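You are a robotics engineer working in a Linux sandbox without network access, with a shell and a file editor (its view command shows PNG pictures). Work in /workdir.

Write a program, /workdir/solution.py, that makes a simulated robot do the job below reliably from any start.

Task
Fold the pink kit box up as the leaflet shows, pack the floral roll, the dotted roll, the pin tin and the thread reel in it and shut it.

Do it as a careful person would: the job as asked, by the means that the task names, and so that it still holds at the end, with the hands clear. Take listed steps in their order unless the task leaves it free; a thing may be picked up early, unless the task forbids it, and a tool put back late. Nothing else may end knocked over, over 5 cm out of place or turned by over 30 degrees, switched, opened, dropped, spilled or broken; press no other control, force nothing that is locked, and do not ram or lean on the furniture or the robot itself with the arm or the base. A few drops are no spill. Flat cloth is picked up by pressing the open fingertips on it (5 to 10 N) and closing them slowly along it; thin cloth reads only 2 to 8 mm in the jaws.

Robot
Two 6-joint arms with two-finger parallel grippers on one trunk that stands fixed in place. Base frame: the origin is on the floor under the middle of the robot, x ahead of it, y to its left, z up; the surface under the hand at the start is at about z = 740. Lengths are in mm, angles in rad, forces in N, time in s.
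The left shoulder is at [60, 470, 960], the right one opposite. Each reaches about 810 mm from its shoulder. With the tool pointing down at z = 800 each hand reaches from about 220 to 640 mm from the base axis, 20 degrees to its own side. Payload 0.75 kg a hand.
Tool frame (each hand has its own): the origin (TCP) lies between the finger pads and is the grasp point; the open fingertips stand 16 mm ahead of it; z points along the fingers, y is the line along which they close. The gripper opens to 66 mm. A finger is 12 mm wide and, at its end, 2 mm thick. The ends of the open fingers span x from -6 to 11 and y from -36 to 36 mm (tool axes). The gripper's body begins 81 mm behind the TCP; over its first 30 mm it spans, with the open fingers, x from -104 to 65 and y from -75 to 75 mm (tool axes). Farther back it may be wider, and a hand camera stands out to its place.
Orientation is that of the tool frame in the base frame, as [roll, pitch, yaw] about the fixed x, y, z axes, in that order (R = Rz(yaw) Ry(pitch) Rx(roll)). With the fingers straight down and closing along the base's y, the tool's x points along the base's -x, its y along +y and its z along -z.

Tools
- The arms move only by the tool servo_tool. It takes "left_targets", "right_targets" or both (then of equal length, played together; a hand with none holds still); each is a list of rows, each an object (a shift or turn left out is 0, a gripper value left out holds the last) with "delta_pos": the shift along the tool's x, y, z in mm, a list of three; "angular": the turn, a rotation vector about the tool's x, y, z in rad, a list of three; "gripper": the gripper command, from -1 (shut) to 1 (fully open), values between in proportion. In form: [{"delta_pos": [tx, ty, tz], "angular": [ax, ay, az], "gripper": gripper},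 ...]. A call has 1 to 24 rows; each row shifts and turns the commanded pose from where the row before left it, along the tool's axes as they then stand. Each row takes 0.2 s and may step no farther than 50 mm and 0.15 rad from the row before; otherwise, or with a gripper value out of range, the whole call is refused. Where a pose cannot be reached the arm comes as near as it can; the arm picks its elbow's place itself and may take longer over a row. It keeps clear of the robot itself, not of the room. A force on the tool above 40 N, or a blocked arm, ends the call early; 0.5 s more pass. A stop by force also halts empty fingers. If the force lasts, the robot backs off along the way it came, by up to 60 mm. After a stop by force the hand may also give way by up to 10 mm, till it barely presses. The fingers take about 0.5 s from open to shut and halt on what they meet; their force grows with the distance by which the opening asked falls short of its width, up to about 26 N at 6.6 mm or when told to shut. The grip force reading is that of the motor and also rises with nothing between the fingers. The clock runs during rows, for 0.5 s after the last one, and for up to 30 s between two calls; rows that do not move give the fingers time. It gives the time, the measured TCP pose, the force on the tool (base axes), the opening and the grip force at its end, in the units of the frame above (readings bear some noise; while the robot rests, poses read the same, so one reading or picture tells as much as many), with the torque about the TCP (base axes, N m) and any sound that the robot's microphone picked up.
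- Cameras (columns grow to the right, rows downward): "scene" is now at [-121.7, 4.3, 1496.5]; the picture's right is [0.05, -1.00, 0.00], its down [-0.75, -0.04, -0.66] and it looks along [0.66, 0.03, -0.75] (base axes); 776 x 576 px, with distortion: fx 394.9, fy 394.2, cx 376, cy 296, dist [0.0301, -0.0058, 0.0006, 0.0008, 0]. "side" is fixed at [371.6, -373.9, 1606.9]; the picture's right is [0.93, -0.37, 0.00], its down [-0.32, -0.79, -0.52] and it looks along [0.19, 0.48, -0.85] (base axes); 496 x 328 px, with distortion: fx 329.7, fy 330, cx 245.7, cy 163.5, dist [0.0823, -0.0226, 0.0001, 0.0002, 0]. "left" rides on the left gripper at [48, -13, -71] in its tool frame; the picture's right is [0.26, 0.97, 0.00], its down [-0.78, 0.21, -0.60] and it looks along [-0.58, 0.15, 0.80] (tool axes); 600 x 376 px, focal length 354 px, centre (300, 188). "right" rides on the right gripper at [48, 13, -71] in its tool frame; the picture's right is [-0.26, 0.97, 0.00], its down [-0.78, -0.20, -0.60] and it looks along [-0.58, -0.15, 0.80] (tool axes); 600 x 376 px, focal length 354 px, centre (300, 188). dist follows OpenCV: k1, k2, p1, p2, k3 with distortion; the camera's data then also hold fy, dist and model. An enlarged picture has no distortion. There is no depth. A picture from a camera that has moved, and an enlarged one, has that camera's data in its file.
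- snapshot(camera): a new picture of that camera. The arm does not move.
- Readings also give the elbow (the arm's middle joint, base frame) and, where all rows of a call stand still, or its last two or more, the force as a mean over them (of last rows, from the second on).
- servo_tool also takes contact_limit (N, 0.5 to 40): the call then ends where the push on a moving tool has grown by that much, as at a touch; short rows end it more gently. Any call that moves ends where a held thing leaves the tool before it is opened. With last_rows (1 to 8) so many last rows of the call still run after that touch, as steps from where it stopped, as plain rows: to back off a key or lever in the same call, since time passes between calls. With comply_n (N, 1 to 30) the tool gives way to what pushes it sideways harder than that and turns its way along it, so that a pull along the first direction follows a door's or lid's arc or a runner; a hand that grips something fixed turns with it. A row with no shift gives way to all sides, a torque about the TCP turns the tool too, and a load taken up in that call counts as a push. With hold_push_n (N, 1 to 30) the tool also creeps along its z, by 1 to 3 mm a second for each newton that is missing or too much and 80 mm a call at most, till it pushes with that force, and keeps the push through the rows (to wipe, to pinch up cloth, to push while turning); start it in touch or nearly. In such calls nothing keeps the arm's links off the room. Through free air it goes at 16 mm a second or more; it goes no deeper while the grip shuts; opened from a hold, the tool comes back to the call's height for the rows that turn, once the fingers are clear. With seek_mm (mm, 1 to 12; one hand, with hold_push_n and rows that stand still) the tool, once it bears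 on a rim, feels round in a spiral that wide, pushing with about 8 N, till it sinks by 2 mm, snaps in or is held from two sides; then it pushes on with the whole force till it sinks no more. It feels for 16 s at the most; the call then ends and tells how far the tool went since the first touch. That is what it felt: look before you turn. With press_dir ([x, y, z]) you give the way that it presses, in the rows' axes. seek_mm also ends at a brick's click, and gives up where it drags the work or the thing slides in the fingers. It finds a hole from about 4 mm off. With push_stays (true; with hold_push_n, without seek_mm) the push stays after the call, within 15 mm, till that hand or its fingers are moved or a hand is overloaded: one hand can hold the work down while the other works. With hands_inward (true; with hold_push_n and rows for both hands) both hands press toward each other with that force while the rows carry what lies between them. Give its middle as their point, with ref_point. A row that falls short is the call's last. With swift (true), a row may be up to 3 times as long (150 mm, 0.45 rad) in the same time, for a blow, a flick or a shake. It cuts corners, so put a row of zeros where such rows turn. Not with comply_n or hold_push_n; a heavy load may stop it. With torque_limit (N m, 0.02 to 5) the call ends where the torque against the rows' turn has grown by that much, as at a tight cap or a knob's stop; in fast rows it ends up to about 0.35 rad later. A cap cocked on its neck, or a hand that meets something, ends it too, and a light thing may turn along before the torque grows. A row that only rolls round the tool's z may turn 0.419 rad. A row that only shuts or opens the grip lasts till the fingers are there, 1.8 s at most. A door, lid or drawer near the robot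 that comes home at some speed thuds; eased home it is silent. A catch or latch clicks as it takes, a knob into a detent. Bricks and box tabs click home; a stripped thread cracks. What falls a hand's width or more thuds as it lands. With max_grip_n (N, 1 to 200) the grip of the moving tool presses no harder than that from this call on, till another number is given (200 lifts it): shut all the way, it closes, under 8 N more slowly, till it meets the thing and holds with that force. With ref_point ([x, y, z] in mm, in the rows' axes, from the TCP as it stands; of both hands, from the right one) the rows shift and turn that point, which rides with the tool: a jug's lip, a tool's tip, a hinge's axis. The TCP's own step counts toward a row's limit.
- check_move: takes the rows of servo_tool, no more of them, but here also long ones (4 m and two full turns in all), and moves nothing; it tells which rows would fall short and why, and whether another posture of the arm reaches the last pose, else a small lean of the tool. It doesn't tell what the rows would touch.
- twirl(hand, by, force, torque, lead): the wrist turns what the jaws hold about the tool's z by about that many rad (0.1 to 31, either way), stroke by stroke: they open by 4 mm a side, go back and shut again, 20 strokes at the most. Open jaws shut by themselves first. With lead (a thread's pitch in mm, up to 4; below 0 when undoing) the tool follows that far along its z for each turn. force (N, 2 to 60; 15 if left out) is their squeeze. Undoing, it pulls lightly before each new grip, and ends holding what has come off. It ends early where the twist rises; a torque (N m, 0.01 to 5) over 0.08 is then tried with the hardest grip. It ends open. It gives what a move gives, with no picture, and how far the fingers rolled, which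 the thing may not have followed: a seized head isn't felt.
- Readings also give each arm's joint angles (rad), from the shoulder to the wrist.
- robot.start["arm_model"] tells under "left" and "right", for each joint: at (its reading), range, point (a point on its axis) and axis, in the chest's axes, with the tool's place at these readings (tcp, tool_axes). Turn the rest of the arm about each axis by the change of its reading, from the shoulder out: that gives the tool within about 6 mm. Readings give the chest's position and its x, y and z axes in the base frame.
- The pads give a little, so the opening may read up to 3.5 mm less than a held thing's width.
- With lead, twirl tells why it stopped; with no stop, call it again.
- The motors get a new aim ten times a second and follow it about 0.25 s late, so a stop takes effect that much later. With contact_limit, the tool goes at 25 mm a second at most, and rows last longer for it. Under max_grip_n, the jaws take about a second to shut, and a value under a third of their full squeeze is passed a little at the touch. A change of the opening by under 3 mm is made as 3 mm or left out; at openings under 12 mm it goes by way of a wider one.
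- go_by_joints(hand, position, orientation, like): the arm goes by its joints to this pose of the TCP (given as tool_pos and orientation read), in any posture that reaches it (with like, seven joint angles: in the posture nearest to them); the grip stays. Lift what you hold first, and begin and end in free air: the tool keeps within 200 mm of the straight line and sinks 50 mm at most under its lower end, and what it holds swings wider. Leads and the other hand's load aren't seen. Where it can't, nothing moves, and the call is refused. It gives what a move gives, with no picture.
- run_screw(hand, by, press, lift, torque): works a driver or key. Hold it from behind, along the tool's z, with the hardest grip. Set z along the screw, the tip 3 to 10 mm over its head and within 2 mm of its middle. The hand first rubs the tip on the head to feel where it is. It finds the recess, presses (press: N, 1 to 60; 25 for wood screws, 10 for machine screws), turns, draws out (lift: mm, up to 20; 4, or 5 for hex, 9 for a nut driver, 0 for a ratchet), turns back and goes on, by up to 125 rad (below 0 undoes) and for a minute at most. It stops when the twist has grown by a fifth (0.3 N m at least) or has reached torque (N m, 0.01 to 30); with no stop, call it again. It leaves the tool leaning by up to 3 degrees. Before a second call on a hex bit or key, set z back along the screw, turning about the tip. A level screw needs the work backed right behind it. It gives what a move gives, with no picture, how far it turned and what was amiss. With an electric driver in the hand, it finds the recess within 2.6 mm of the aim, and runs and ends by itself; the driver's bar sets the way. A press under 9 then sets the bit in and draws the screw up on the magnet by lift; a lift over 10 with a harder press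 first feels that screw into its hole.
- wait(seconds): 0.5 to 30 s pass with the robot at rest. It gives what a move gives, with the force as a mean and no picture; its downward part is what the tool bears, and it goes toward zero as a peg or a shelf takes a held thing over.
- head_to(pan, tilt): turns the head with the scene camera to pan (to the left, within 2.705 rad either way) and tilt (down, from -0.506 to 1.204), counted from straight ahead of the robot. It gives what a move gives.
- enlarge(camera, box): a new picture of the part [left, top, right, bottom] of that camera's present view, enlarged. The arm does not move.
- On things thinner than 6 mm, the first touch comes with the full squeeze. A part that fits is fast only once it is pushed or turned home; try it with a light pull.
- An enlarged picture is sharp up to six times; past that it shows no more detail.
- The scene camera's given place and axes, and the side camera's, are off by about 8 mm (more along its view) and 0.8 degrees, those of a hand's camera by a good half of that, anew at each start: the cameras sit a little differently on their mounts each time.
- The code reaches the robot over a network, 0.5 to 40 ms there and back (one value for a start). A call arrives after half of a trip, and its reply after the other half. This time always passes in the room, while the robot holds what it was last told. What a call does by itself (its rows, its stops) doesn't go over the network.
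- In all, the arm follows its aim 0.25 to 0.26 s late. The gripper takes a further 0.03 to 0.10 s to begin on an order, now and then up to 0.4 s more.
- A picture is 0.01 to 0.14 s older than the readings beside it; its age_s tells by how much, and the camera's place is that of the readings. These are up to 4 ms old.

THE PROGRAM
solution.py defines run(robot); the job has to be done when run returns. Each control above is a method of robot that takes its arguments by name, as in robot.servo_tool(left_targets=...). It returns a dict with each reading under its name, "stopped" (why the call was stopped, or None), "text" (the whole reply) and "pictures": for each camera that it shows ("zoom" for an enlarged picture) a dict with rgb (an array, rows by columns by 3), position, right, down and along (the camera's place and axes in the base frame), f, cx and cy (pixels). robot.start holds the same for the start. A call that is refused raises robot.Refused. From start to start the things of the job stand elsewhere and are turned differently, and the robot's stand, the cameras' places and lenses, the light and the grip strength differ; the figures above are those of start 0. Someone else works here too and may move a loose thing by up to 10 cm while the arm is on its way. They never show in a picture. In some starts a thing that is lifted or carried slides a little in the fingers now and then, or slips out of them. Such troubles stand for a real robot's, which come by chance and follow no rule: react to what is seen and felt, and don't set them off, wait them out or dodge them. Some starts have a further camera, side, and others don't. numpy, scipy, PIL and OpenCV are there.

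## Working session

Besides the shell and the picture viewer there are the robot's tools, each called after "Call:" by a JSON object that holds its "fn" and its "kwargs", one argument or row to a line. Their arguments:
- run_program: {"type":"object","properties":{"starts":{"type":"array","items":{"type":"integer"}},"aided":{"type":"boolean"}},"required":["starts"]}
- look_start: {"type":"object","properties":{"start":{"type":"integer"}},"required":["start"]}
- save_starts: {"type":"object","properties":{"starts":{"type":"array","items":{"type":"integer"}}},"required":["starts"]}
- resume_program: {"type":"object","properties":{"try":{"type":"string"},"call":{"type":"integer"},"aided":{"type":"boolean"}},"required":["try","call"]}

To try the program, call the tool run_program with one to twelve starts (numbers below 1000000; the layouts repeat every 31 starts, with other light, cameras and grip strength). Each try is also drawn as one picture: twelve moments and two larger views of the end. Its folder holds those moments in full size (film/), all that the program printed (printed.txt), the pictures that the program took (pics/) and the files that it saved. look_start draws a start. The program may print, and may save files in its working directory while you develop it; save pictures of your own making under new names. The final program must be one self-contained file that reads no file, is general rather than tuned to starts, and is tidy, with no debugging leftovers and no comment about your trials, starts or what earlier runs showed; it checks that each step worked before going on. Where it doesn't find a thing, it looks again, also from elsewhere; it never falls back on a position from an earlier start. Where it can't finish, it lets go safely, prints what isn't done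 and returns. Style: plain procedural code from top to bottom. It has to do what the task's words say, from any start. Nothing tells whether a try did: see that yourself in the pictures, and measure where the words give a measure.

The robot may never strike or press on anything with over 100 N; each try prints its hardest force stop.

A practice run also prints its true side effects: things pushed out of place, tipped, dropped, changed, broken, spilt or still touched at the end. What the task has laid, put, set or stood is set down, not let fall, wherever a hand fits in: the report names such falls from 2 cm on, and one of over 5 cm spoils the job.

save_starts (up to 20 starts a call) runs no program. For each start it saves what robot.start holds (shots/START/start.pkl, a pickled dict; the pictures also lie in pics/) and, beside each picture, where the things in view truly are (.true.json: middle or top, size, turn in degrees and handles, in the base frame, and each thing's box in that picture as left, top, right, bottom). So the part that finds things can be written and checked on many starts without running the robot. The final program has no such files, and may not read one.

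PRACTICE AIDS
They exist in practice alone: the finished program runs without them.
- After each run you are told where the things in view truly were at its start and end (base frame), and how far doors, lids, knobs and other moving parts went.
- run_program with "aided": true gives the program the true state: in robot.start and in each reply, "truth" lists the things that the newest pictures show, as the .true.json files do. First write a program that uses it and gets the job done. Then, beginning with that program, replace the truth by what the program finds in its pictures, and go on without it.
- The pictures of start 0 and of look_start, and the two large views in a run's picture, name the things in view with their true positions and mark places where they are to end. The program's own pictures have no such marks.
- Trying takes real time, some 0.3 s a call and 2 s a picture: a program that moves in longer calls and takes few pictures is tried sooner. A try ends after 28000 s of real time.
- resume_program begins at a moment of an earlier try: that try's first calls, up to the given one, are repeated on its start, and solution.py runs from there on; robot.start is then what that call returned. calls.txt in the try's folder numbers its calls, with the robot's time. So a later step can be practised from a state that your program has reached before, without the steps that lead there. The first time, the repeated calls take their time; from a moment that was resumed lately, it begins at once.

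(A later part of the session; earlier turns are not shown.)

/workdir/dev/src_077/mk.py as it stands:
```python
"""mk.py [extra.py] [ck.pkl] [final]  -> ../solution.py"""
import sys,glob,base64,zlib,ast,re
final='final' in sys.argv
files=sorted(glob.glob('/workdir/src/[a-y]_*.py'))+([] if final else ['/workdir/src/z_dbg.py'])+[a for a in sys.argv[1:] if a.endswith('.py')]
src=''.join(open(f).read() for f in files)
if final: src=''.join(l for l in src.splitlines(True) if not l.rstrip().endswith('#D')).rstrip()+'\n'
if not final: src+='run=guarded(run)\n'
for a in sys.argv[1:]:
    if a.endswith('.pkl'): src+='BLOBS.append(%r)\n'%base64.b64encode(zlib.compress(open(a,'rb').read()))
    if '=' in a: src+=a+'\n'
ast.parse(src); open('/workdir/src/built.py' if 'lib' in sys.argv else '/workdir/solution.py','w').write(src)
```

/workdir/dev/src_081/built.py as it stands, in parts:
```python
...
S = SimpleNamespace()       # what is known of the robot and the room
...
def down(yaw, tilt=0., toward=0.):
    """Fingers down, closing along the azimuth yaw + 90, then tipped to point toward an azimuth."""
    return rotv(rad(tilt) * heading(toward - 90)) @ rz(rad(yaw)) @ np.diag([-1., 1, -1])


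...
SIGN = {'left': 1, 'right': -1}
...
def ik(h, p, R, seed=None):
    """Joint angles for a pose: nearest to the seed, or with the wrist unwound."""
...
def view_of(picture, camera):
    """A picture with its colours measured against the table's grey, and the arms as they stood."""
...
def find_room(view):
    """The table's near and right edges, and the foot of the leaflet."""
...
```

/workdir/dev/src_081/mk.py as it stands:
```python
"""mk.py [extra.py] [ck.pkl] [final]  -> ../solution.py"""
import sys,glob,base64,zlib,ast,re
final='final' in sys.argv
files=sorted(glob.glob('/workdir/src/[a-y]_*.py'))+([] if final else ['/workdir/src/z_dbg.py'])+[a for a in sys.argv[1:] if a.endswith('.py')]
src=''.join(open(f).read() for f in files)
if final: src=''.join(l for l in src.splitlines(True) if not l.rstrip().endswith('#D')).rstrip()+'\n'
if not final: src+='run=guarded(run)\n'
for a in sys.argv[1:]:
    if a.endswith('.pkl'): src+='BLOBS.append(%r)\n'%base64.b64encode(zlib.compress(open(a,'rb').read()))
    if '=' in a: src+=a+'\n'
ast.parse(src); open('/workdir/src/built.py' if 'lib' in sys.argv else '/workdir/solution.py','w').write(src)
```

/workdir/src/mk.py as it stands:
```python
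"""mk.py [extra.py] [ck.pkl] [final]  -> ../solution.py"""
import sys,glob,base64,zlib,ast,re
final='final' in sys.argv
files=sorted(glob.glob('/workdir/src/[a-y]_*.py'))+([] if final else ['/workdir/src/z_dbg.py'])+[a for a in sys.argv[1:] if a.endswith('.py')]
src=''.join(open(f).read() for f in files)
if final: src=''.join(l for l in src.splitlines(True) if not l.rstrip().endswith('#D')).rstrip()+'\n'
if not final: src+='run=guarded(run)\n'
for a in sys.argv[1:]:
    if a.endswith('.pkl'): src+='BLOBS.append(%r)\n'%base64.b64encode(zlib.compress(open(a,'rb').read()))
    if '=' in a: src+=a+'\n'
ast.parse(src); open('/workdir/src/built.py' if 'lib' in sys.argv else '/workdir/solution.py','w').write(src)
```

```bash
cd /workdir; cat src/d_things.py; ls runs | tail -5; ls runs/*081* 
```

```text
# ---------------------------------------------------------------- the things

# Width, length, height, and the place in the box. A thing's place is its x, y and the azimuth of its length.
THINGS = {'floral roll': (36, 100, 28, (57, 4)), 'dotted roll': (36, 100, 28, (-57, 4)),
          'pin tin': (40, 58, 20, (0, -15)), 'thread reel': (32, 32, 34, (0, 42))}
LEANS = [(lean, sway) for lean in range(0, 46, 5) for sway in (0, 7, -7, 13, -13)]


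def solid(name, place, levels=(.02, .2, .5, .8, .98), scale=1.):
    """Points round a thing, at some shares of its height."""
    width, length, height, _ = THINGS[name]
    ring = np.array([heading(az)[:2] for az in range(0, 360, 15)])
    ring, points = np.sign(ring) * abs(ring) ** (1 if width == length else .3) * scale, []
    for level in levels:
        rounding = 13 * ('roll' in name) * (1 - np.sqrt(1 - (2 * level - 1) ** 2))
        outline = ring * (np.array([length, width]) / 2 - rounding) @ rz(rad(place[2]))[:2, :2].T + place[:2]
        points.append(np.c_[outline, np.full(len(ring), TABLE + height * level)])
    return np.vstack(points)


def thing_colours(name, view):
    """The pixels with the colour that only this thing has, and those that may belong to it besides."""
    red, blue = view.red, view.blue
    own, also = {
        'floral roll': lambda: ((blue - red > .3) & (blue > .15), (blue - red > .14) | (abs(red - .14) < .07) & (abs(blue + .2) < .1)),
        'dotted roll': lambda: ((blue < -.62) & (red > .08) & (red < .42), (red > .08) & (blue < -.25) & (blue < -1.7 * red)),
        'pin tin': lambda: ((red < -.22) & (blue < .05), (red < -.12) & (blue < .05)),
        'thread reel': lambda: (red > .85, (red > .6) | (red > .2) & (blue < -.25) & (blue > -2 * red))}[name]()
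    return ndi.binary_opening(own & (view.light > 30)), own | also


def on_workplace(points):
    """Which points lie on the part of the table where the things can be."""
    (x, y), (front, right, left) = points.T[:2], S.leaflet
    return (x > S.near - 60 * (S.near < 255)) & (x < 720) & (y > S.right) & (y < 330) & ~((x > front) & (y > right) & (y < left))


def find_in(view, name):
    """A thing's place from a picture, or None: where its colour is dense, its outline is fitted to the colours."""
    width, length, height, _ = THINGS[name]
    p, level, (own, likely) = eye(view)[0], TABLE + height / 2, thing_colours(name, view)
    flatten = lambda rays: p[:2] + rays[:, :2] * (level - p[2]) / np.minimum(rays[:, 2:], -1e-3)
    points = flatten(rays_of(view, np.argwhere(own)[:, ::-1]))
    points = points[on_workplace(points)]
    points = points[::len(points) // 1000 + 1]
    for _ in range(3):
        if len(points) < 12:
            break
        crowd = (norm(points[:, None] - points) < length / 2).sum(1)
        crowd *= 1 + 2 * (norm(points - S.things.get(name, UP)[:2]) < 130)
        middle = points[np.argmax(crowd)]
        points = points[norm(points - middle) > length]
        pixels = project(view, np.r_[middle, level] + np.mgrid[-120:121, -120:121, :1][..., 0].transpose(1, 2, 0))
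        evidence = ndi.gaussian_filter((1.5 * sample(likely.astype('f4'), pixels) - .5) * in_frame(view, pixels), 2).astype('f4')
        def fit(az):
            shape = np.zeros((141, 141), 'f4')
            outline = (flatten(solid(name, np.r_[middle, az]) - p) - middle + 70)[:, ::-1]
            cv2.fillPoly(shape, [cv2.convexHull(np.round(outline * 8).astype('i4'))], 1, shift=3)
            match = cv2.matchTemplate(evidence, shape / shape.sum(), cv2.TM_CCORR)
            return match.max(), *(middle + np.unravel_index(match.argmax(), match.shape) - 50), az
        rough = max(map(fit, range(0, 180, 6)))[3]
        score, *place = max(map(fit, range(rough - 5, rough + 6)))
        around = sample(own.astype('f4'), project(view, solid(name, np.array(place), [.5], 1 + 70 / width))).mean()
        debug('   found', name, np.array(place), 'score %.2f' % score, 'around %.2f' % around, true_thing(name, np.array(place)))  #D
        if score > (.1 if name == 'floral roll' else .35) and around < .35:
            return np.array(place)
    return None


def find_things(names):
    """Find things with the scene camera; look for those that it misses with the hands' cameras."""
    view = overview()
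    keep('things', view)  #D
    places = {name: find_in(view, name) for name in names}
    missing = lambda: [name for name in names if places[name] is None]
    if missing():
        park()
        view = overview()
        places.update({name: find_in(view, name) for name in missing()})
    lookouts = [('right', S.things[name][:2]) for name in missing() if name in S.things]
    for h, (x, y) in lookouts + [('left', S.box[:2]), ('right', (300, -150)), ('right', (480, -200)), ('left', (300, 200))]:
        if not missing():
            break
        for goal in viewpoints(h, np.array([x, y, TABLE]), 2):
            if missing() and attempt(travel, h, goal, 110, 66, 2):
                view = hand_view(h)
                places.update({name: find_in(view, name) for name in missing()})
        park(h)
    if missing():
        raise Unfinished('the %s could not be found' % missing()[0])
    S.things.update(places)


def grasp(place, az, lean, rise=0.):
    """The jaws across a thing that lies along the azimuth az. lean is how far the fingers point that way, and to its left."""
    return touch(np.r_[place[:2], TABLE + 11 + rise], rotv(rad(lean[1]) * heading(az)) @ down(az, lean[0], az))


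def drawn_back(goal, distance=55):
    return goal[0] - distance * goal[1][:, 2], goal[1]


def obstacles(name):
    """Points on the tops of the other things and on the standing parts of the box."""
    rim = rim_now([placed(x) for x in NAMES])[0]
    tops = [solid(x, S.things[x], [.6, .98], scale) for x in S.things if x != name for scale in (1, .5)]
    return np.vstack(tops + [rim[rim[:, 2] > TABLE + 8]])


def intrusion(goal, width, points):
    """How deep points reach into the hand, or into 3 mm round it."""
    x, y, z = ((points - goal[0]) @ goal[1] - TIP).T
    y, back = abs(y), -z
    finger = np.min([5 + .34 * back - abs(x), y - width / 2 + 3, width / 2 + 2.5 + .42 * back - y, back], 0)
    rail, camera = np.min([back - 88, 18 - abs(x), 76 - y], 0), np.min([back - 87 + np.minimum(x, 0) * .3, 62 - x, x + 105, 24 - y], 0)
    return max(0, np.max([finger, rail, camera]) + 3)


def picks(h, name, place, points, leans=LEANS):
    """The best way to take a thing for each lean: cost and azimuth."""
    width, length = THINGS[name][:2]
    ways = {}
    for lean in leans:
        for az in (place[2], place[2] + 180) if width < length else () if lean[1] else range(0, 360, 30):
            goal = grasp(place, az, lean)
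            cost = strain(h, [goal, drawn_back(goal), raised(goal, 60)]) + lean[0] / 25 + abs(lean[1]) / 2.5
            if cost < IMPOSSIBLE:
                cost += min(6, intrusion(goal, width + 20, points) / 2) + 4 * (intrusion(goal, 150, points) > 8)
                ways[lean] = min(ways.get(lean, (np.inf, 0)), (min(cost, IMPOSSIBLE - 1), az))
    return ways


def in_the_way(name, place, margin=0):
    """Whether a thing lies where the box and the hands need the table."""
    u, v, _ = (solid(name, place, [.5]) - [S.station[0], S.station[1], 0]).T
    return bool(np.any((v > -188 - margin) | (abs(u) < 50 + margin) & (v > -250 - margin)))


def plan_aside(name):
    """The best move of a thing to a free place out of the way, or failing that, to one that the right hand can reach."""
    place, points, plans = S.things[name], obstacles(name), []
    others = np.vstack([solid(x, S.things[x], [.5], scale) for x in S.things if x != name for scale in (1, .5)])
    spots = []
    for goal in np.mgrid[270:600:20, -420:60:20, 0:91:90].reshape(3, -1).T.astype(float):
        ring = solid(name, goal, [.5])
        if ring[:, 0].min() < S.near + 12 or ring[:, 1].min() < S.right + 15 or ring[:, 0].max() > S.leaflet[0] - 40:
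            continue
        room = norm(ring[::2, None] - others).min()
        on_box = panel_at(((solid(name, goal, [.5], 1.3) - spot(0, 0)) @ rz(S.box[2]))[:, :2]).any()
        if room > 14 and not on_box:
            cost = max(0, 35 - room) / 8 + norm(goal[:2] - place[:2]) / 200 + (goal[2] == 0) + max(0, goal[0] - 500) / 100
            spots.append((cost + 8 * in_the_way(name, goal, 12), goal))
    spots.sort(key=lambda x: x[0])
    for h in ('right', 'left'):
        for lean, (cost, az) in sorted(picks(h, name, place, points).items(), key=lambda x: x[1])[:3]:
            for extra, goal in spots if h == 'left' else [x for x in spots if not in_the_way(name, x[1], 12)]:
                goal = goal * [1, 1, -SIGN[h]]
                put = grasp(goal, goal[2], lean)
                awkward = strain(h, [put, raised(put, 60)])
                if awkward < IMPOSSIBLE and strain('right', [grasp(goal, abs(goal[2]), (30, 0))]) < IMPOSSIBLE:
                    plans.append((cost + extra + awkward + intrusion(put, 50, points) + 2 * (h == 'left'), h, az, lean, goal, 0))
                    break
        if plans:
            break
    return min(plans, key=lambda x: x[0], default=None)


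def plan_into_box(name):
    """The best move of a thing straight to its place in the box."""
    goal, points, plans = np.r_[spot(*THINGS[name][3])[:2], deg(S.box[2]) + 90], obstacles(name), []
    for lean, (cost, az) in picks('right', name, S.things[name], points, [(lean, 0) for lean in range(10, 41, 5)]).items():
        put = grasp(goal, goal[2], lean, CARD)
        awkward = strain('right', [put, raised(put, 70)])
        if awkward < IMPOSSIBLE:
            plans.append((cost + awkward + intrusion(put, THINGS[name][0] + 8, points) / 2, 'right', az, lean, goal, CARD))
    return min(plans, key=lambda x: x[0], default=None)


def take(h, name, az, lean):
    """Check from close by that a thing is still where it was seen, and grip it."""
    place, width = S.things[name], THINGS[name][0]
    goal, body = grasp(place, az, lean), solid(name, place)
    asides = [0, 0, 100], [45, 0, 100], [0, -60, 100], [0, 60, 100], [0, -110, 130], [0, 110, 130]
    lookouts = [(goal[0] + aside, goal[1]) for aside in asides]
    covered = lambda x: hidden(eye(S.scene)[0], body, balls(h, ik(h, *x), 60)).mean() + (strain(h, [x]) >= IMPOSSIBLE)
    travel(h, min(lookouts, key=covered), width=min(64, width + 22))
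    now = find_in(scene_view(body, 70), name)
    if now is None:
        now = find_in(hand_view(h), name)
    turn = 0 if now is None or name == 'thread reel' else (now[2] - place[2] + 90) % 180 - 90
    if now is None or norm(now[:2] - place[:2]) > 15 or abs(turn) > 15:
        raise Stopped('the %s has moved' % name)
    goal = grasp(now, az + turn, lean)
    play({h: line(aimed(h), drawn_back(goal)) + line(drawn_back(goal), goal, 16)}, 1)
    if pose(h)[0][2] - goal[0][2] > 9:
        raise Stopped('something is under the fingers')
    trim(h)
    jaws(h, 0, 6, max_grip_n=13)
    debug('   grip %.1f' % opening(h))  #D
    if abs(opening(h) - width + 1) > 6:
        raise Stopped('the %s is not between the fingers' % name)


def shift(name, plan):
    """Take a thing, carry it low, and set it down."""
    _, h, az, lean, goal, floor = plan
    debug('shift', name, h, 'cost %.1f az %.0f lean %s to' % (plan[0], az, lean), goal)  #D
    park(other(h))
    take(h, name, az, lean)
    width, put = opening(h), grasp(goal, goal[2], lean, floor)
    walled = floor or any(panel_at(((np.linspace(aimed(h)[0], put[0], 12) - spot(0, 0)) @ rz(S.box[2]))[:, :2]))
    S.carrying = True
    for _ in range(3):
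        try:
            travel(h, raised(put, 12), put[0][2] - TABLE + (64 if walled else 48), still=1)
            trim(h)
            go(h, put, 5, 1)
            break
        except Stopped:
            if opening(h) < width - 8:
                raise
    S.carrying = False
    S.things[name] = goal
    debug('   let go at %.1f' % opening(h), pose(h)[0] - aimed(h)[0])  #D
    jaws(h, width + 9, 3, max_grip_n=200)
    go(h, raised(put, 75), 15)


def clear_station():
    """Move the things out of the way of the box and the hands."""
    for _ in range(16):
        find_things(list(THINGS))
        names = [name for name in THINGS if in_the_way(name, S.things[name])]
        if not names:
            return park()
        plans = [(plan, name) for name in names for plan in [plan_aside(name)] if plan]
        if plans:
            plan, name = min(plans, key=lambda x: x[0][0])
            attempt(shift, name, plan)
        park()
    raise Unfinished('the things could not be moved out of the way')


def packed(name, tolerance):
    """Whether a thing lies inside the box, about at its place."""
    place = S.things[name]
    u, v, _ = ((solid(name, place, [.5]) - spot(0, 0)) @ rz(S.box[2])).T
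    return abs(u).max() < 104 and v.min() > -72 and v.max() < 78 and norm(place[:2] - spot(*THINGS[name][3])[:2]) < tolerance


def pack():
    """Put the things in the box, one by one. See that each has arrived, and at the end that all are still inside."""
    look()
    for k, name in enumerate(list(THINGS) * 2):
        for tries in range(8):
            find_things([name])
            if packed(name, 15 if tries < 4 and k < len(THINGS) else np.inf):
                break
            plan = plan_into_box(name) or plan_aside(name)
            if plan:
                attempt(shift, name, plan)
                park(plan[1])
                look()
        else:
            raise Unfinished('the %s could not be put in the box' % name)


081_start191
081_start192
081_start193
081_start194
081_start195
runs/081_start186:
calls.txt
film
film.png
pics
printed.txt
solution.py

runs/081_start187:
calls.txt
film
film.png
pics
printed.txt
solution.py

runs/081_start188:
calls.txt
film
film.png
pics
printed.txt
solution.py

runs/081_start189:
calls.txt
film
film.png
pics
printed.txt
solution.py

runs/081_start190:
calls.txt
film
film.png
pics
printed.txt
solution.py

runs/081_start191:
calls.txt
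film
film.png
pics
printed.txt
solution.py

runs/081_start192:
calls.txt
film
film.png
pics
printed.txt
solution.py

runs/081_start193:
calls.txt
film
film.png
pics
printed.txt
solution.py

runs/081_start194:
calls.txt
film
film.png
pics
printed.txt
solution.py

runs/081_start195:
calls.txt
film
film.png
pics
printed.txt
solution.py
```

```bash
cd /workdir; cat src/f_two.py src/g_lid.py; cat src/dry.py
```

```text
# ---------------------------------------------------------------- the ears

def clamp_side(h, name, v, leans, force=18., flips=(1, -1)):
    """Hold a raised side by its faces and press it on the table."""
    S.ang[name] = max(S.ang[name], min(S.ang[name] + 12, 84))
    def cost(lean, flip):
        poses = [side_grip(name, v, r, lean, flip) for r in (20, 62)]
        lowest = np.min((poses[0][0] + HULL @ poses[0][1].T)[:, 2]) - TABLE
        return strain(h, poses) + leans.index(lean) / 2 + max(0, 55 - lowest) / 8
    lean, flip = min(((lean, flip) for lean in leans for flip in flips), key=lambda x: cost(*x))
    debug('clamp', name, 'cost %.1f' % cost(lean, flip), lean, flip)  #D
    p, R = side_grip(name, v, 20, lean, flip)[:2]
    grip_card(h, side_grip(name, v, 62, lean, flip), (p, R))
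    play({h: [touch(p + R @ TIP, R, -f * UP) for f in np.linspace(0, force, 4)]}, 1)
    return lambda angle: side_grip(name, v, 20, lean, flip, angle)[:2]


def ear_path(name, R, angles):
    """The shut fingers lead an ear round its crease."""
    _, (u, v), (_, out), _ = PANELS[name]
    finger = np.array([[x * (5 + .34 * s), y * (2.55 + .42 * s), -s] for x in (1, -1) for y in (1, -1) for s in (0, 20)]) @ R.T
    path = []
    for a in angles:
        F, t = placed(name, {name: a})
        path.append(touch(t + F @ [np.sign(u) * 126.5, v + out * 33, -CARD / 2 - np.max(finger @ F[:, 2])], R, 2 * F[:, 2]))
    return path


def sweep_ear(h, name, goal):
    """Lead an ear round to the angle goal, let the crease set, and come away."""
    start, az = S.ang[name] - 28, azimuth(spot(*PANELS[name][1]) - shoulder(h))
    def cost(R):
        path = ear_path(name, R, np.linspace(start, goal, 6))
        return strain(h, path + [raised(path[3], 70)]) + 3 * (1 + R[2, 2]) + max(0, 60 - gap(h, path)) / 10
    R = min((down(az + yaw, lean, az + sway) for yaw in (0, 30, -30, 60, -60, 90, -90)
             for lean, sway in ((0, 0), (10, 0), (20, 0), (30, 0), (20, 30 * -SIGN[h]), (30, 30 * -SIGN[h]))), key=cost)
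    debug('ear', name, 'goal %.0f cost %.1f lean %.0f' % (goal, cost(R), deg(np.arccos(-R[2, 2]))))  #D
    travel(h, ear_path(name, R, [start])[0], width=0, still=1)
    trim(h)
    play({h: ear_path(name, R, ramp(start, goal, 9))}, 1)
    call('wait', seconds=10)
    peek(name)  #D
    path = ear_path(name, R, ramp(goal, goal * S.keep - 14, 10))
    above = raised(path[-1], 60)
    play({h: path + line(path[-1], above, 20) + line(above, (above[0] + along(0, 50 * SIGN[h], 25), R))})


def fold_ear(name, least, best):
    """One hand holds the side, the other turns its ear in."""
    h, side = 'left' if 'back' in name else 'right', PANELS[name][0]
    clamp_side(other(h), side, *((-55, (24, 42, 48)) if h == 'left' else (15, (-25, -32))))
    goal = best / S.keep - (4 if h == 'left' else 10)
    for _ in range(3):
        if S.ang[name] < least:
            sweep_ear(h, name, min(goal, 160))
            S.ang[name] = best
            look({name: (0, 125)}, HANDS)
            goal += np.clip(best - S.ang[name], 0, 10) * (S.ang[name] > 55)
    lift_off(other(h), 70, 36)


def fold_ears():
    calibrate('right', 4)
    for name, best in (('left back ear', 89), ('right back ear', 91), ('right front ear', 89), ('left front ear', 89)):
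        for _ in range(4):
            if S.ang[name] < 78 and not attempt(fold_ear, name, 78, best):
                park()
                side = PANELS[name][0]
                look({name: (0, 125), side: (20, 104)})
                if S.ang[side] < 60 and all(S.ang[ear] < 20 for ear in NAMES if PANELS[ear][0] == side):
                    fold_sides()
                bring_to_station()
        if S.ang[name] < 70:
            raise Unfinished('the %s would not stay in' % name)
        if name.endswith('right back ear'):
            park('right')


# ---------------------------------------------------------------- the front

FRONT = ('front wall', 'wall top', 'inner wall')


def straddle(v, z, lean, w, finger, force=(0, 0), width=None, u=-22):
    """The right hand with its jaws along v, w apart. One finger (+1 inner, -1 outer) has its tip at v, z."""
    yaw = deg(S.box[2])
    R = rotv(along(rad(lean), 0)) @ down(yaw, np.interp(lean, [6, 28], [30, 0]), yaw)
    return touch(spot(u, v, z), R, along(0, *force), width, TIP + [0, finger * w / 2, 0])


def hold_base():
    """The left hand presses the box's floor on the table."""
    az = deg(S.box[2]) - 100
    R, at = down(az + 45, 40, az), spot(0, 48, CARD + 3.2)
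    travel('left', touch(at + 8 * UP, R), 120, 0, 1)
    trim('left')
    play({'left': [touch(at + 3 * UP, R)] + [touch(at, R, -f * UP) for f in np.linspace(0, 21, 5)]}, 1)


def scoop_front():
    """The right hand's outer finger goes under the front's lifted edge and scoops it up till the front wall stands."""
    hold_base()
    way = [(-184, 2.5, 38, 0), (-165, 2.5, 38, 1), (-157, 18, 38, 1), (-142, 36, 36, 1),
           (-118, 44, 32, 3), (-95, 44, 29, 5), (-81, 41, 28, 5)]
    travel('right', straddle(-184, 11, 38, 65, -1), width=66, still=1)
    trim('right')
    play({'right': [straddle(v, z, lean, 65, -1, (f, 0)) for v, z, lean, f in through(way, [6, 5, 5])]}, 1)
    call('wait', seconds=6)
    peek('front wall')  #D
    back = [(-80, 41, 28), (-120, 50, 30), (-175, 72, 35), (-195, 80, 35)]
    play({'right': [straddle(v, z, lean, 65, -1) for v, z, lean in through(back, [9, 9, 5])]})
    lift_off('left', 100)


def roll_step(wall, roll, lean, radius, squeeze):
    """The inner fingertip on the inner wall, which is rolled over by an angle; the outer finger backs the front wall."""
    top = min(66, roll / 2)
    angles = dict(zip(FRONT, (wall, top, roll - top)))
    F, t = placed('inner wall', angles, np.zeros(3))
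    tip, normal = (t + F @ [0, -128.4 - radius, -CARD / 2])[1:], F[1:, 2]
    F, t = placed('front wall', angles, np.zeros(3))
    corner, face = (t + F @ [0, -123, -CARD / 2])[1:], F[1:, 2]
    out, up = -heading(lean)[:2], heading(lean + 90)[:2]
    tip = tip + out * 2.5 * (normal @ out < 0)
    w = min(56, max((corner - tip) @ face / (out @ face), (corner - tip) @ (out - .11 * up))) if roll > 50 else 56
    force = normal * np.interp(roll, [15, 30, 120], [50, 150, 250]) / radius
    return straddle(tip[0], tip[1] - TABLE, lean, w, 1, (max(force[0], 0), force[1]), w - squeeze, np.interp(roll, [20, 120], [-22, -38]))


def pinch(lean, w=10, width=None, force=(2, 0)):
    """The right hand's jaws low down round the double wall, well to the left, to leave room for the other hand."""
    return straddle(-78.5, 15, lean, w, -1, force, width, -38)


def roll_in():
    """The left hand holds a side upright, as a stop for the front wall. The right rolls the inner wall over and pinches it in."""
    h, wall, roll = 'right', S.ang['front wall'], S.ang['wall top'] + S.ang['inner wall']
    grip = clamp_side('left', 'right side', 20, (-28,), 21, (1,))
    play({'left': [touch(p + R @ TIP, R, along(-3, 0, -21)) for p, R in map(grip, ramp(S.ang['right side'], 94, 4))]}, 1)
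    way = [(89, 60, 35, 35, 0), (89, 90, 35, 36, 0), (89, 120, 25, 36, 2), (89, 150, 5, 35, 3)]
    if roll < 60:
        way = [(wall - 12, roll, 35, 30, 0), (89, max(20, roll), 35, 32, 0)] + way
        first = roll_step(*way[0])
        path = line((first[0] + along(0, -22, 0), first[1]), first, 8)
    else:
        way = [(89, min(roll, 115), 32, 36, 0)] + way[2:]
        path = [straddle(v, 26, 42, 65, -1, (6 * (v > -100), 0), 65) for v in ramp(-150, -79, 6)]
        path += line(path[-1], roll_step(*way[0]), 4, path[-1][2])
    travel(h, path[0], width=path[0][3] or 56, still=1)
    trim(h)
    play({h: path + [roll_step(*x) for x in through(way, [5, 8, 5, 5])]}, 1, max_grip_n=200)
    note(h, 'rolled')  #D
    play({h: [pinch(lean, 26) for lean in (0, -5)]}, 1)
    play({h: [pinch(lean, w, w - 8) for lean, w in ((-3, 22), (0, 18), (2, 15), (2, 8))]}, 2)
    for _ in range(4):
        note(h, 'pinched')  #D
        if opening(h) < 11:
            return
        play({h: [pinch(lean, opening(h)) for lean in (-3, -7, -2, 3, 7)]}, 2)
    raise Stopped('the inner wall sticks')


def on_wall_top(v, z, force=0):
    """The left hand's shut fingers over the wall top, beside the right hand."""
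    yaw = deg(S.box[2])
    return touch(spot(80, v, z), down(yaw + 55, 23, yaw - 90), along(0, -force / 8, -force), 0)


def press_wall_top(v):
    """The left hand presses on the wall top, while the right one rocks its pinch and eases it, by turns."""
    play({'left': line(aimed('left'), on_wall_top(v, 70), 25)}, 1)
    S.ang.update(zip(FRONT, (90, 66, 114)))
    read_box([scene_view(np.vstack(outlines())), hand_view('left')], {}, (20, 10, 6, 3))
    compare({})  #D
    play({'left': [on_wall_top(v, z) for z in (63, 58)]}, 1)
    trim('left')
    play({'left': [on_wall_top(v, 53)] + [on_wall_top(v, 49, force) for force in (3, 10, 18, 25)]}, 1)
    note('left', 'pressed')  #D
    rock = lambda lean, width=0: pinch(lean, 10, width, (1, -3))
    for _ in range(5):
        if S.clicks or pose('left')[0][2] < aimed('left')[0][2] - 7:
            break
        play({'right': [rock(lean) for lean in (1, 1, -2, -5)]}, 1, max_grip_n=200)
        note('right', 'rocked')  #D
        play({'right': [rock(lean) for lean in (-5, -5, -5, -5, -2, 1)]}, max_grip_n=5)
        note('right', 'eased')  #D
    play({'right': [rock(-2, 13 if S.clicks else 0)]}, 2, max_grip_n=200)
    play({'left': [on_wall_top(v, 49, 27 if S.clicks else 22)]}, 3)
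    note('left', 'done')  #D
    play({'left': [on_wall_top(v, 49, force) for force in (16, 6, 0)] + [on_wall_top(v, 58)]})


def lock_front():
    """Roll the inner wall in and press it down till its tabs click into their slots."""
    S.clicks = 0
    roll_in()
    play({'right': [pinch(0, force=(0, -1))]}, 1)
    lift_off('left', 45, 36)
    S.trim['left'] = np.zeros(3)
    for v in (-71, -73, -69, -71):
        try:
            press_wall_top(v)
        except Stopped:
            jaws('right', 0, 3, max_grip_n=200)
            go('left', raised(aimed('left'), 30))
        if S.clicks:
            break
    go('left', (aimed('left')[0] + along(0, 20, 30), aimed('left')[1]))
    go('left', (aimed('left')[0] + along(-20, 150, 30), aimed('left')[1]))
    play({'right': [pinch(0, 10, 40, (0, 0))]}, 2, max_grip_n=200)
    go('right', raised(aimed('right'), 90), 22)


def fold_front():
    """Lift the front's edge, scoop the front wall up, and roll the inner wall in till its tabs click."""
    bring_to_station()
    shunned, presses, S.bent = [], 0, set(SIDES + FRONT)
    for _ in range(16):
        wall, top, inner = (S.ang[name] for name in FRONT)
        if wall > 80 and (S.clicks or presses > 3 and top + inner > 150):
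            S.ang.update({**dict(zip(FRONT, (89.5, 85, 94))), 'left front ear': 90, 'right front ear': 90})
            S.bent.clear()
            return
        bring_to_station(24)
        if wall > 30:
            checkpoint('raised%d' % _)  #D
            presses += attempt(lock_front)
            S.ang.update(zip(FRONT, (89, 85, 94) if S.clicks else (52, 38, 70)))
            park()
            if S.clicks:
                look({'front wall': (30, 100)})
            if not S.clicks or S.ang['front wall'] <= 80:
                look(dict(zip(FRONT, [(30, 100), (0, 100), (0, 115)])))
        elif 51 * np.sin(rad(wall + top)) + 45 * np.sin(rad(wall)) + 44 * np.sin(rad(inner)) > 3.5:
            attempt(scoop_front)
            look(dict(zip(FRONT, [(0, 90), (0, 40), (0, 30)])), ['right'])
        else:
            park('left')
            S.ang.update(dict.fromkeys(FRONT, 0.))
            attempt(stroke, 'right', 'wall top', 32, 8, shunned)
            look({'wall top': (0, 24)}, ['right'])
    raise Unfinished('the front wall would not lock')


def fold_wings():
    """The wings must stand in past upright. The flap stays half open, so that it will press on the front wall."""
    for name in ('left lid wing', 'right lid wing'):
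        raise_panel(name, 92, 100)
    raise_panel('lid flap', 44, 54)
    park()


# ---------------------------------------------------------------- the lid

def flap_grip(grip, wall, lid, r=20, width=None):
    """The jaws across the lid's flap, r from its crease."""
    u, lean, flip = grip
    F, t = placed('lid flap', {'back wall': wall, 'lid': lid})
    z, y = F @ [np.sin(rad(lean)), -np.cos(rad(lean)), 0], flip * F[:, 2]
    return touch(t + F @ [u, 264.7 + r, 0], np.stack([np.cross(y, z), y, z], 1), width=width)


def lid_push(wall, lid, r, force, lean):
    """The open left hand's rear fingertip on the outside of the lid, r from its crease."""
    F, t = placed('lid', {'back wall': wall, 'lid': lid})
    yaw, tip = deg(S.box[2]), TIP + [0, 32.5 + 2.5 * (wall + lid + lean > 180), 0]
    return touch(t + F @ [15, 121.4 + r, -CARD / 2], down(yaw, lean, yaw - 90), force * F[:, 2], 65, tip)


def corner_grip(lid, r=52, lean=None, w=None, force=3.):
    """The left hand's front fingertip on the lid, r from its crease, and its rear one behind the back wall."""
    F, t = placed('lid', {'back wall': 90, 'lid': lid}, np.zeros(3))
    _, v, z = t + F @ [0, 121.4 + r, -CARD / 2] - TABLE * UP
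    if lean is None:
        lean, w = azimuth((78 - v, z - 36)), np.hypot(78 - v, z - 36)
    yaw = deg(S.box[2])
    return touch(spot(15, v, z), down(yaw, lean, yaw - 90), force * along(*F[:, 2]), w, TIP - [0, w / 2 + 1, 0])


def front_finger(v, z, lean=58, force=(0, 0)):
    """The right hand in front of the box, its shut fingers pointing at it; their upper edge ends at v, z."""
    yaw = deg(S.box[2])
    return touch(spot(-15, v, z), down(yaw, lean, yaw + 90), along(0, *force), 0, TIP + [0, 2.5, 0])


def hold_front():
    travel('right', front_finger(-58, 60), 130, 0, 1)
    trim('right')
    play({'right': [front_finger(-58, 54)] + [front_finger(-58, 51, force=(0, -f)) for f in (0, 7, 14, 21)]}, 1)


def lift_lid():
    """Lift the lid by its flap, so that it stays high enough for a finger to get under it."""
    h, way = 'left', through([(S.ang['back wall'], S.ang['lid']), (S.ang['back wall'] + 10, 6), (58, 12)], [4, 4])
    grips = [(u, lean, flip) for u in (-20, 0, 20, -40) for lean in (0, 15, 30) for flip in (1, -1)]
    grip = min(grips, key=lambda g: strain(h, [flap_grip(g, *x) for x in way[::4]]) + g[1] / 20 + abs(g[0]) / 100)
    grip_card(h, flap_grip(grip, *way[0], 55), flap_grip(grip, *way[0]))
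    play({h: [flap_grip(grip, *x) for x in way]}, 1)
    call('wait', seconds=4)
    rest = 58 * S.keep - 6, 2
    play({h: [flap_grip(grip, *x) for x in through([way[-1], rest], [6, 6])]})
    play({h: [flap_grip(grip, *rest, r, 40) for r in (20, 20, 20, 35, 55, 75)]})


def swing_lid():
    """Push the lid over from behind, then take its corner with the back wall between the fingers, half shut."""
    h, wall, lid = 'left', S.ang['back wall'], S.ang['lid']
    if wall + lid < 60:
        way = [(wall - 6, lid, 185, 0), (wall - 6, lid, 125, 0), (wall + 10, lid, 125, 2), (75, 12, 125, 2), (90, 20, 125, 2)]
    else:
        way = [(wall - 18, lid, 185, 0), (wall - 12, lid, 125, 0), (90, min(lid, 45), 125, 2)]
    way += [(90, 45, 120, 2), (90, 46, 56, 3)]
    path = [lid_push(*x, 52) for x in through(way, [5, 5, 15])] + [lid_push(*way[-1], lean) for lean in (48, 44)]
    corner = [corner_grip(*x) for x in through([(46, 118, 38, 65), (52, 80, 30, 65), (60, 52, 23, 65), (60, 52, 36, 65)], [4, 8, 5, 15])]
    travel(h, path[0], 160 if wall + lid < 60 else 290, 65, 1)
    trim(h)
    play({h: path}, 1)
    peek('lid')  #D
    play({h: corner + [corner_grip(60)]}, 1)


def tuck_flap():
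    """The right hand comes over the flap and draws it in behind the front wall; the left presses the lid home."""
    h, lag = 'right', np.clip(S.ang['back wall'] + S.ang['lid'] - 150, -8, 10)
    leave = [front_finger(-58, 51, force=(0, -10)), front_finger(-58, 51), front_finger(-75, 58), front_finger(-100, 62)]
    play({h: leave + [front_finger(*x) for x in ((-114, 80, 50), (-112, 110, 40), (-92, 118, 32), (-81, 112, 28))]}, 1)
    trim(h)
    play({'left': [corner_grip(68 - lag)]}, 1)
    peek('lid flap')  #D
    for v, z, force in ((-81, 88, (.5, -1)), (-72, 72, (3, -1)), (-64, 60, (4, -1)), (-63, 53, (5, 0))):
        goal = front_finger(v, z, 28, force)
        play({h: line(aimed(h), goal, 4, goal[2])}, 1)
        note(h, 'draw')  #D
    for lid, force in ((74, 6), (78, 10)):
        play({'left': [corner_grip(lid - lag, force=force)]}, 2)
        note(h, 'lower')  #D
    play({h: [front_finger(v, z, 28, (f, 0)) for v, z, f in ((-63, 53, 2), (-68, 54, 0), (-82, 60, 0), (-110, 75, 0), (-140, 110, 0))]})
    press_lid()


def press_lid():
    for lid, force in ((82, 10), (86, 10), (90, 14), (90, 19)):
        play({'left': [corner_grip(lid, force=force)]}, 2)
    note('left', 'pressed')  #D
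    call('wait', seconds=12)
    play({'left': [corner_grip(90, 52, 10, 65, force) for force in (12, 6, 0)]}, 1)
    lift_off('left', 190)


def close_lid():
    hold_front()
    for _ in range(3):
        if S.ang['back wall'] + S.ang['lid'] < 14:
            lift_lid()
            look({'back wall': (0, 50)}, ['left'])
    checkpoint('lifted')  #D
    swing_lid()
    S.ang.update({'back wall': 90, 'lid': 62})
    look({'lid': (40, 85)})
    checkpoint('half')  #D
    tuck_flap()
    S.ang.update({'back wall': 88, 'lid': 93, 'lid flap': 85})


def shut_lid():
    S.bent |= {'back wall', 'lid', 'lid flap'}
    for _ in range(4):
        attempt(close_lid)
        park(height=260)
        call('wait', seconds=5)
        look({'lid': (0, 104), 'back wall': (0, 100)}, ['right'])
        if S.ang['back wall'] > 80 and S.ang['back wall'] + S.ang['lid'] > 174:
            return
    raise Unfinished('the lid would not stay shut')


"""kinematic dry run over layouts"""
import built as B, sys, json, glob, pickle, time
from built import *
ROOM={0:(306,-420),7:(306,-348),8:(245,-290),21:(245,-290)}
class Refused(Exception): pass
W={'left':66.,'right':66.}; held={}; T=SimpleNamespace(t=0,rows=0)
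def P(*a): print(*a)
def q7(h,q):
    s=-SIGN[h]; q=q*[s,1,1,s,1,s]; return [q[0],q[1],0,q[2],q[3],q[4],q[5]]
def call(name,**a):
    G.calls+=1; T.t+=.55
    if name=='wait': T.t+=a['seconds']
    if name=='servo_tool':
        for h in HANDS:
            for r in a.get(h+'_targets',[]):
                assert norm(np.array(r['delta_pos']))<=50 and norm(np.array(r['angular']))<=.15
                if 'gripper' in r: W[h]=(r['gripper']+1)*33
        T.t+=.2*max(len(a.get(h+'_targets',[])) for h in HANDS)
        st=[f.name for f in traceback.extract_stack()]
        for h in HANDS:
            if W[h]<1 and h+'_targets' in a:
                if 'grip_card' in st: W[h]=1.8
                if 'take' in st: W[h]=THINGS[held['n']][0]-1
        if 'lock_front' in st: S.clicks+=1
    S.r={'text':'','clock':T.t,'stopped':None,**{h+'_opening':W[h] for h in HANDS},**{h+'_gripper_force':8 for h in HANDS},**{h+'_force':[0,0,0] for h in HANDS}}
    return S.r
import traceback
def audit(paths):
    st=[f.name for f in traceback.extract_stack() if 'built' in f.filename and f.name not in('play','attempt')]
    for h,path in paths.items():
        q=S.aim[h]; worst=0; jump=0; lim=9
        for x in path:
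            q1=ik(h,x[0],x[1],q); jump=max(jump,abs(q1-q).max()); q=q1
            lim=min(lim,(q-LIMITS[:,0]).min(),(LIMITS[:,1]-q).min()); worst=max(worst,norm(fk(h,q)[0]-x[0]))
        c=strain(h,path); g=gap(h,path) if len(paths)==1 else 99
        if c>=10 or g<12 or lim<.03 or worst>1 or jump>.65: P('   !!',h,'/'.join(st[-3:]),'strain %.2f gap %.0f lim %.2f err %.0f jump %.2f'%(c,g,lim,worst,jump))
def look(moved=None,hands=(),reaches=None):
    T.t+=2
    for k in moved or {}:
        a=S.ang[k]; st=[f.name for f in traceback.extract_stack()]
        if 'raise_panel' in st: S.ang[k]=31 if a<20 else 52 if a<45 else 103 if 'wing' in k else 81
        elif 'fold_ear' in st and 'ear' in k: S.ang[k]=89
        elif k=='wall top' and a==0: S.ang[k]=6
        elif k=='front wall' and a==0: S.ang[k]=53
        elif k=='back wall' and a==0: S.ang[k]=23
    return [None,None]
def take(h,name,az,lean): held['n']=name; take0(h,name,az,lean)
take0=B.take
def run1(s):
    d=pickle.load(open(f'../shots/{s}/start.pkl','rb')); th={}
    for f in glob.glob(f'../shots/{s}/pics/*.true.json'):
        for t in json.load(open(f))['things']: th[t['name']]=t
    rb=SimpleNamespace(start=d,Refused=Refused); B.joints=joints0; B.take_over=lambda *a:None; begin(rb)
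    for h in HANDS: S.aim[h]=S.cmd[h]=joints0(h); S.way[h],S.wrench[h],S.trim[h]=np.zeros(6),NO_FORCE,np.zeros(3)
    B.joints=lambda h:S.aim[h]; T.t=75; G.calls=35
    c=d['pictures']['scene']; S.scene=SimpleNamespace(camera='scene',p=np.array(c['position']),R=axes_of(c))
    b=th['pink kit box']; S.box=np.r_[b['centre'][:2],rad(b['yaw'])]
    S.near,S.right=ROOM.get(s,(245,-380)); S.leaflet=(680 if s not in(0,4,7,9,26) else 800,0,420)
    true={k:np.r_[th[k]['centre'][:2],th[k]['yaw']+90] for k in THINGS}
    B.find_things=lambda names:S.things.update({k:S.things.get(k,true[k]) for k in names})
    B.find_in=lambda v,n:S.things[n]
    P('=====',s,S.box[:2],deg(S.box[2])); t0=time.time()
    B.park()
    try:
        for w,_ in STEPS[1:STOP]: w()
        P('   done calls',G.calls,'t %.0f'%T.t,'cpu %.0f'%(time.time()-t0))
    except (Unfinished,Stopped) as e: P('   GAVE UP',e)
joints0=B.joints
V=[a for a in sys.argv[1:] if a.startswith('v:')]; KEYS=V[0][2:].split(',') if V else []
STOP=int(([a[2:] for a in sys.argv[1:] if a.startswith('s:')]+[9])[0])
def dbg(*a):
    if any(str(a[0]).strip().startswith(k) for k in KEYS+['FAILED']): print('  ',*a)
B.call=call; B.audit=audit; B.look=look; B.take=take; B.debug=dbg
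for n in('checkpoint','peek','show','note','keep','read_box','compare'): setattr(B,n,lambda *a:None)
B.scene_view=B.hand_view=lambda *a:None
for s in sys.argv[1:]:
    if s.isdigit(): run1(int(s))
```

```bash
cd /workdir; ls runs/081_start195/pics | head -30; tail -15 runs/081_start195/calls.txt | cut -c1-200; cat runs/081_start195/printed.txt; ls runs | grep -E "start(9|40|71|102)$"
```

```text
000_left.json
000_left.png
000_right.json
000_right.png
000_scene.json
000_scene.png
000_side.json
000_side.png
006_scene.json
006_scene.png
007_zoom.json
007_zoom.png
008_zoom.json
008_zoom.png
011_zoom.json
011_zoom.png
012_left.json
012_left.png
014_zoom.json
014_zoom.png
015_left.json
015_left.png
019_zoom.json
019_zoom.png
020_left.json
020_left.png
022_zoom.json
022_zoom.png
023_left.json
023_left.png
100 179.9 s servo_tool
101 181.4 s servo_tool
102 183.2 s servo_tool
103 187.7 s servo_tool
104 187.7 s enlarge
105 192.7 s servo_tool
106 192.7 s enlarge
107 194.8 s servo_tool
108 196.7 s servo_tool
109 199.2 s servo_tool
110 201.0 s servo_tool
111 202.6 s servo_tool
112 204.3 s servo_tool
113 207.6 s servo_tool
114 207.6 s enlarge
Gave up, as there is no way to slide the box to where both hands reach it. Not done: raising the sides, turning the ears in, folding the front wall, folding the lid's wings and flap, packing the things, shutting the lid.
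075_start40
```

View /workdir/runs/081_start195/film.png

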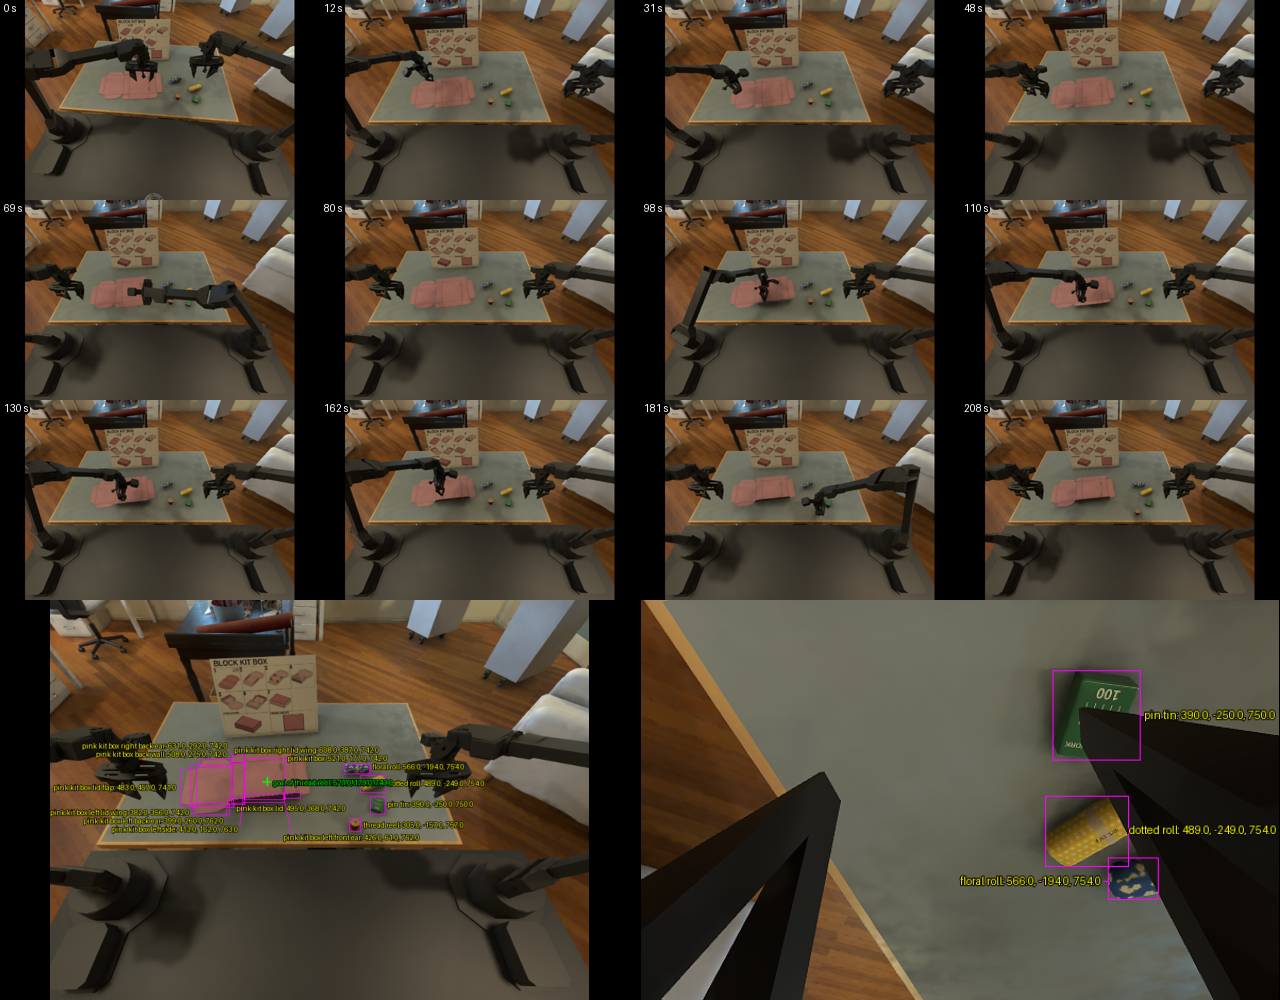

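```bash
cd /workdir/src; python3 mk.py lib; cat > /tmp/r1.py <<'E'
import sys,json; sys.path.insert(0,'/workdir/src')
import built as B
from built import *
from PIL import Image
def load(run,name='007_zoom'):
    d=json.load(open(f'/workdir/runs/{run}/pics/{name}.json')); d['rgb']=np.array(Image.open(f'/workdir/runs/{run}/pics/{name}.png').convert('RGB'))
    return d
S.cal=np.zeros(30)
B.joints=lambda h: ik(h,np.array([290., 520. * SIGN[h], 960.]), down(0)); B.opening=lambda h:66
import glob,os
if __name__=='__main__':
  for run in sys.argv[1:]:
    run=os.path.basename(run)
    f=sorted(glob.glob(f'/workdir/runs/{run}/pics/*_zoom.json'))
    if not f: continue
    d=load(run,os.path.basename(f[0])[:-5])
    if 'position' not in d: print(d.keys())
    v=view_of(d,'scene'); S.leaflet=(np.inf,0,0); find_room(v); print(run,S.near,S.right,np.array(S.leaflet))
E
python3 /tmp/r1.py ../runs/081_* ../runs/075_start40; grep room ../runs/075_start40/log.txt; grep -E "slide|box " ../runs/075_start40/log.txt | head -24
```

```text
081_start186 321.0 -447.0 [ 847. -111.  345.]
081_start187 249.0 -438.0 [688. -72. 396.]
081_start188 249.0 -387.0 [739.  21. 486.]
081_start189 249.0 -384.0 [670. 105. 579.]
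081_start190 249.0 -423.0 [709. -96. 345.]
081_start191 249.0 -342.0 [673. 108. 585.]
081_start192 249.0 -339.0 [691.  30. 504.]
081_start193 315.0 -339.0 [850.  63. 480.]
081_start194 249.0 -288.0 [640. 132. 600.]
081_start195 264.0 -492.0 [793. -42. 441.]
room 261.0 -501.0 (np.float64(778.0), np.float64(-63.0), np.float64(408.0))
  c7 t6 box 514 179 8.3 (+6 +3 +0)
  c10 t14 box 513 184 8.3 (+5 +8 +0)
  c13 t18 box 518 181 8.2 (+10 +5 +0)
  c17 t24 box 518 180 8.2 (+10 +4 +0)
  c20 t28 box 519 180 8.2 (+11 +4 +0)
  c25 t40 box 519 179 8.2 (+11 +3 +0)
  c28 t45 box 519 180 8.2 (+11 +4 +0)
  c34 t60 box 516 175 7.8 (+8 -1 -0)
  c38 t68 box 515 173 7.7 (+7 -3 -0)
  c41 t72 box 515 172 7.8 (+7 -4 -0)
  c45 t80 box 515 172 7.7 (+7 -4 -0)
  c59 t105 box 514 173 7.5 (+7 -4 -0) Lside=24(24)
  c69 t121 box 514 173 7.5 (+7 -4 -1) Lside=43(44)
  c84 t153 box 515 173 7.3 (+7 -4 -1) Lside=78(79)
slide cost 1.1 left side 0 0 1 7 [457.5 201.5   0.1] [400. 230.   0.]
  c114 t214 box 400 233 -0.1 (+7 -2 -0) Lside=76(77)
  c128 t242 box 400 233 -0.1 (+7 -2 -1) Rside=11(11)
  c140 t262 box 391 236 -0.3 (+7 -2 -0) Rside=27(28)
  c150 t280 box 390 236 -0.2 (+7 -2 -0) Rside=53(53)
  c162 t311 box 389 236 -0.1 (+7 -2 -0) Rside=83(83)
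slide cost 1.1 left side 0 0 1 10 [395.1 138.4  -0. ] [400.  60.   0.]
  c173 t330 box 399 63 0.8 (+5 -2 -0) Lside=75(76) Rside=82(83)
  c178 t342 box 399 63 0.8 (+5 -2 -0)
  c181 t348 box 399 63 0.8 (+5 -2 -0)
```

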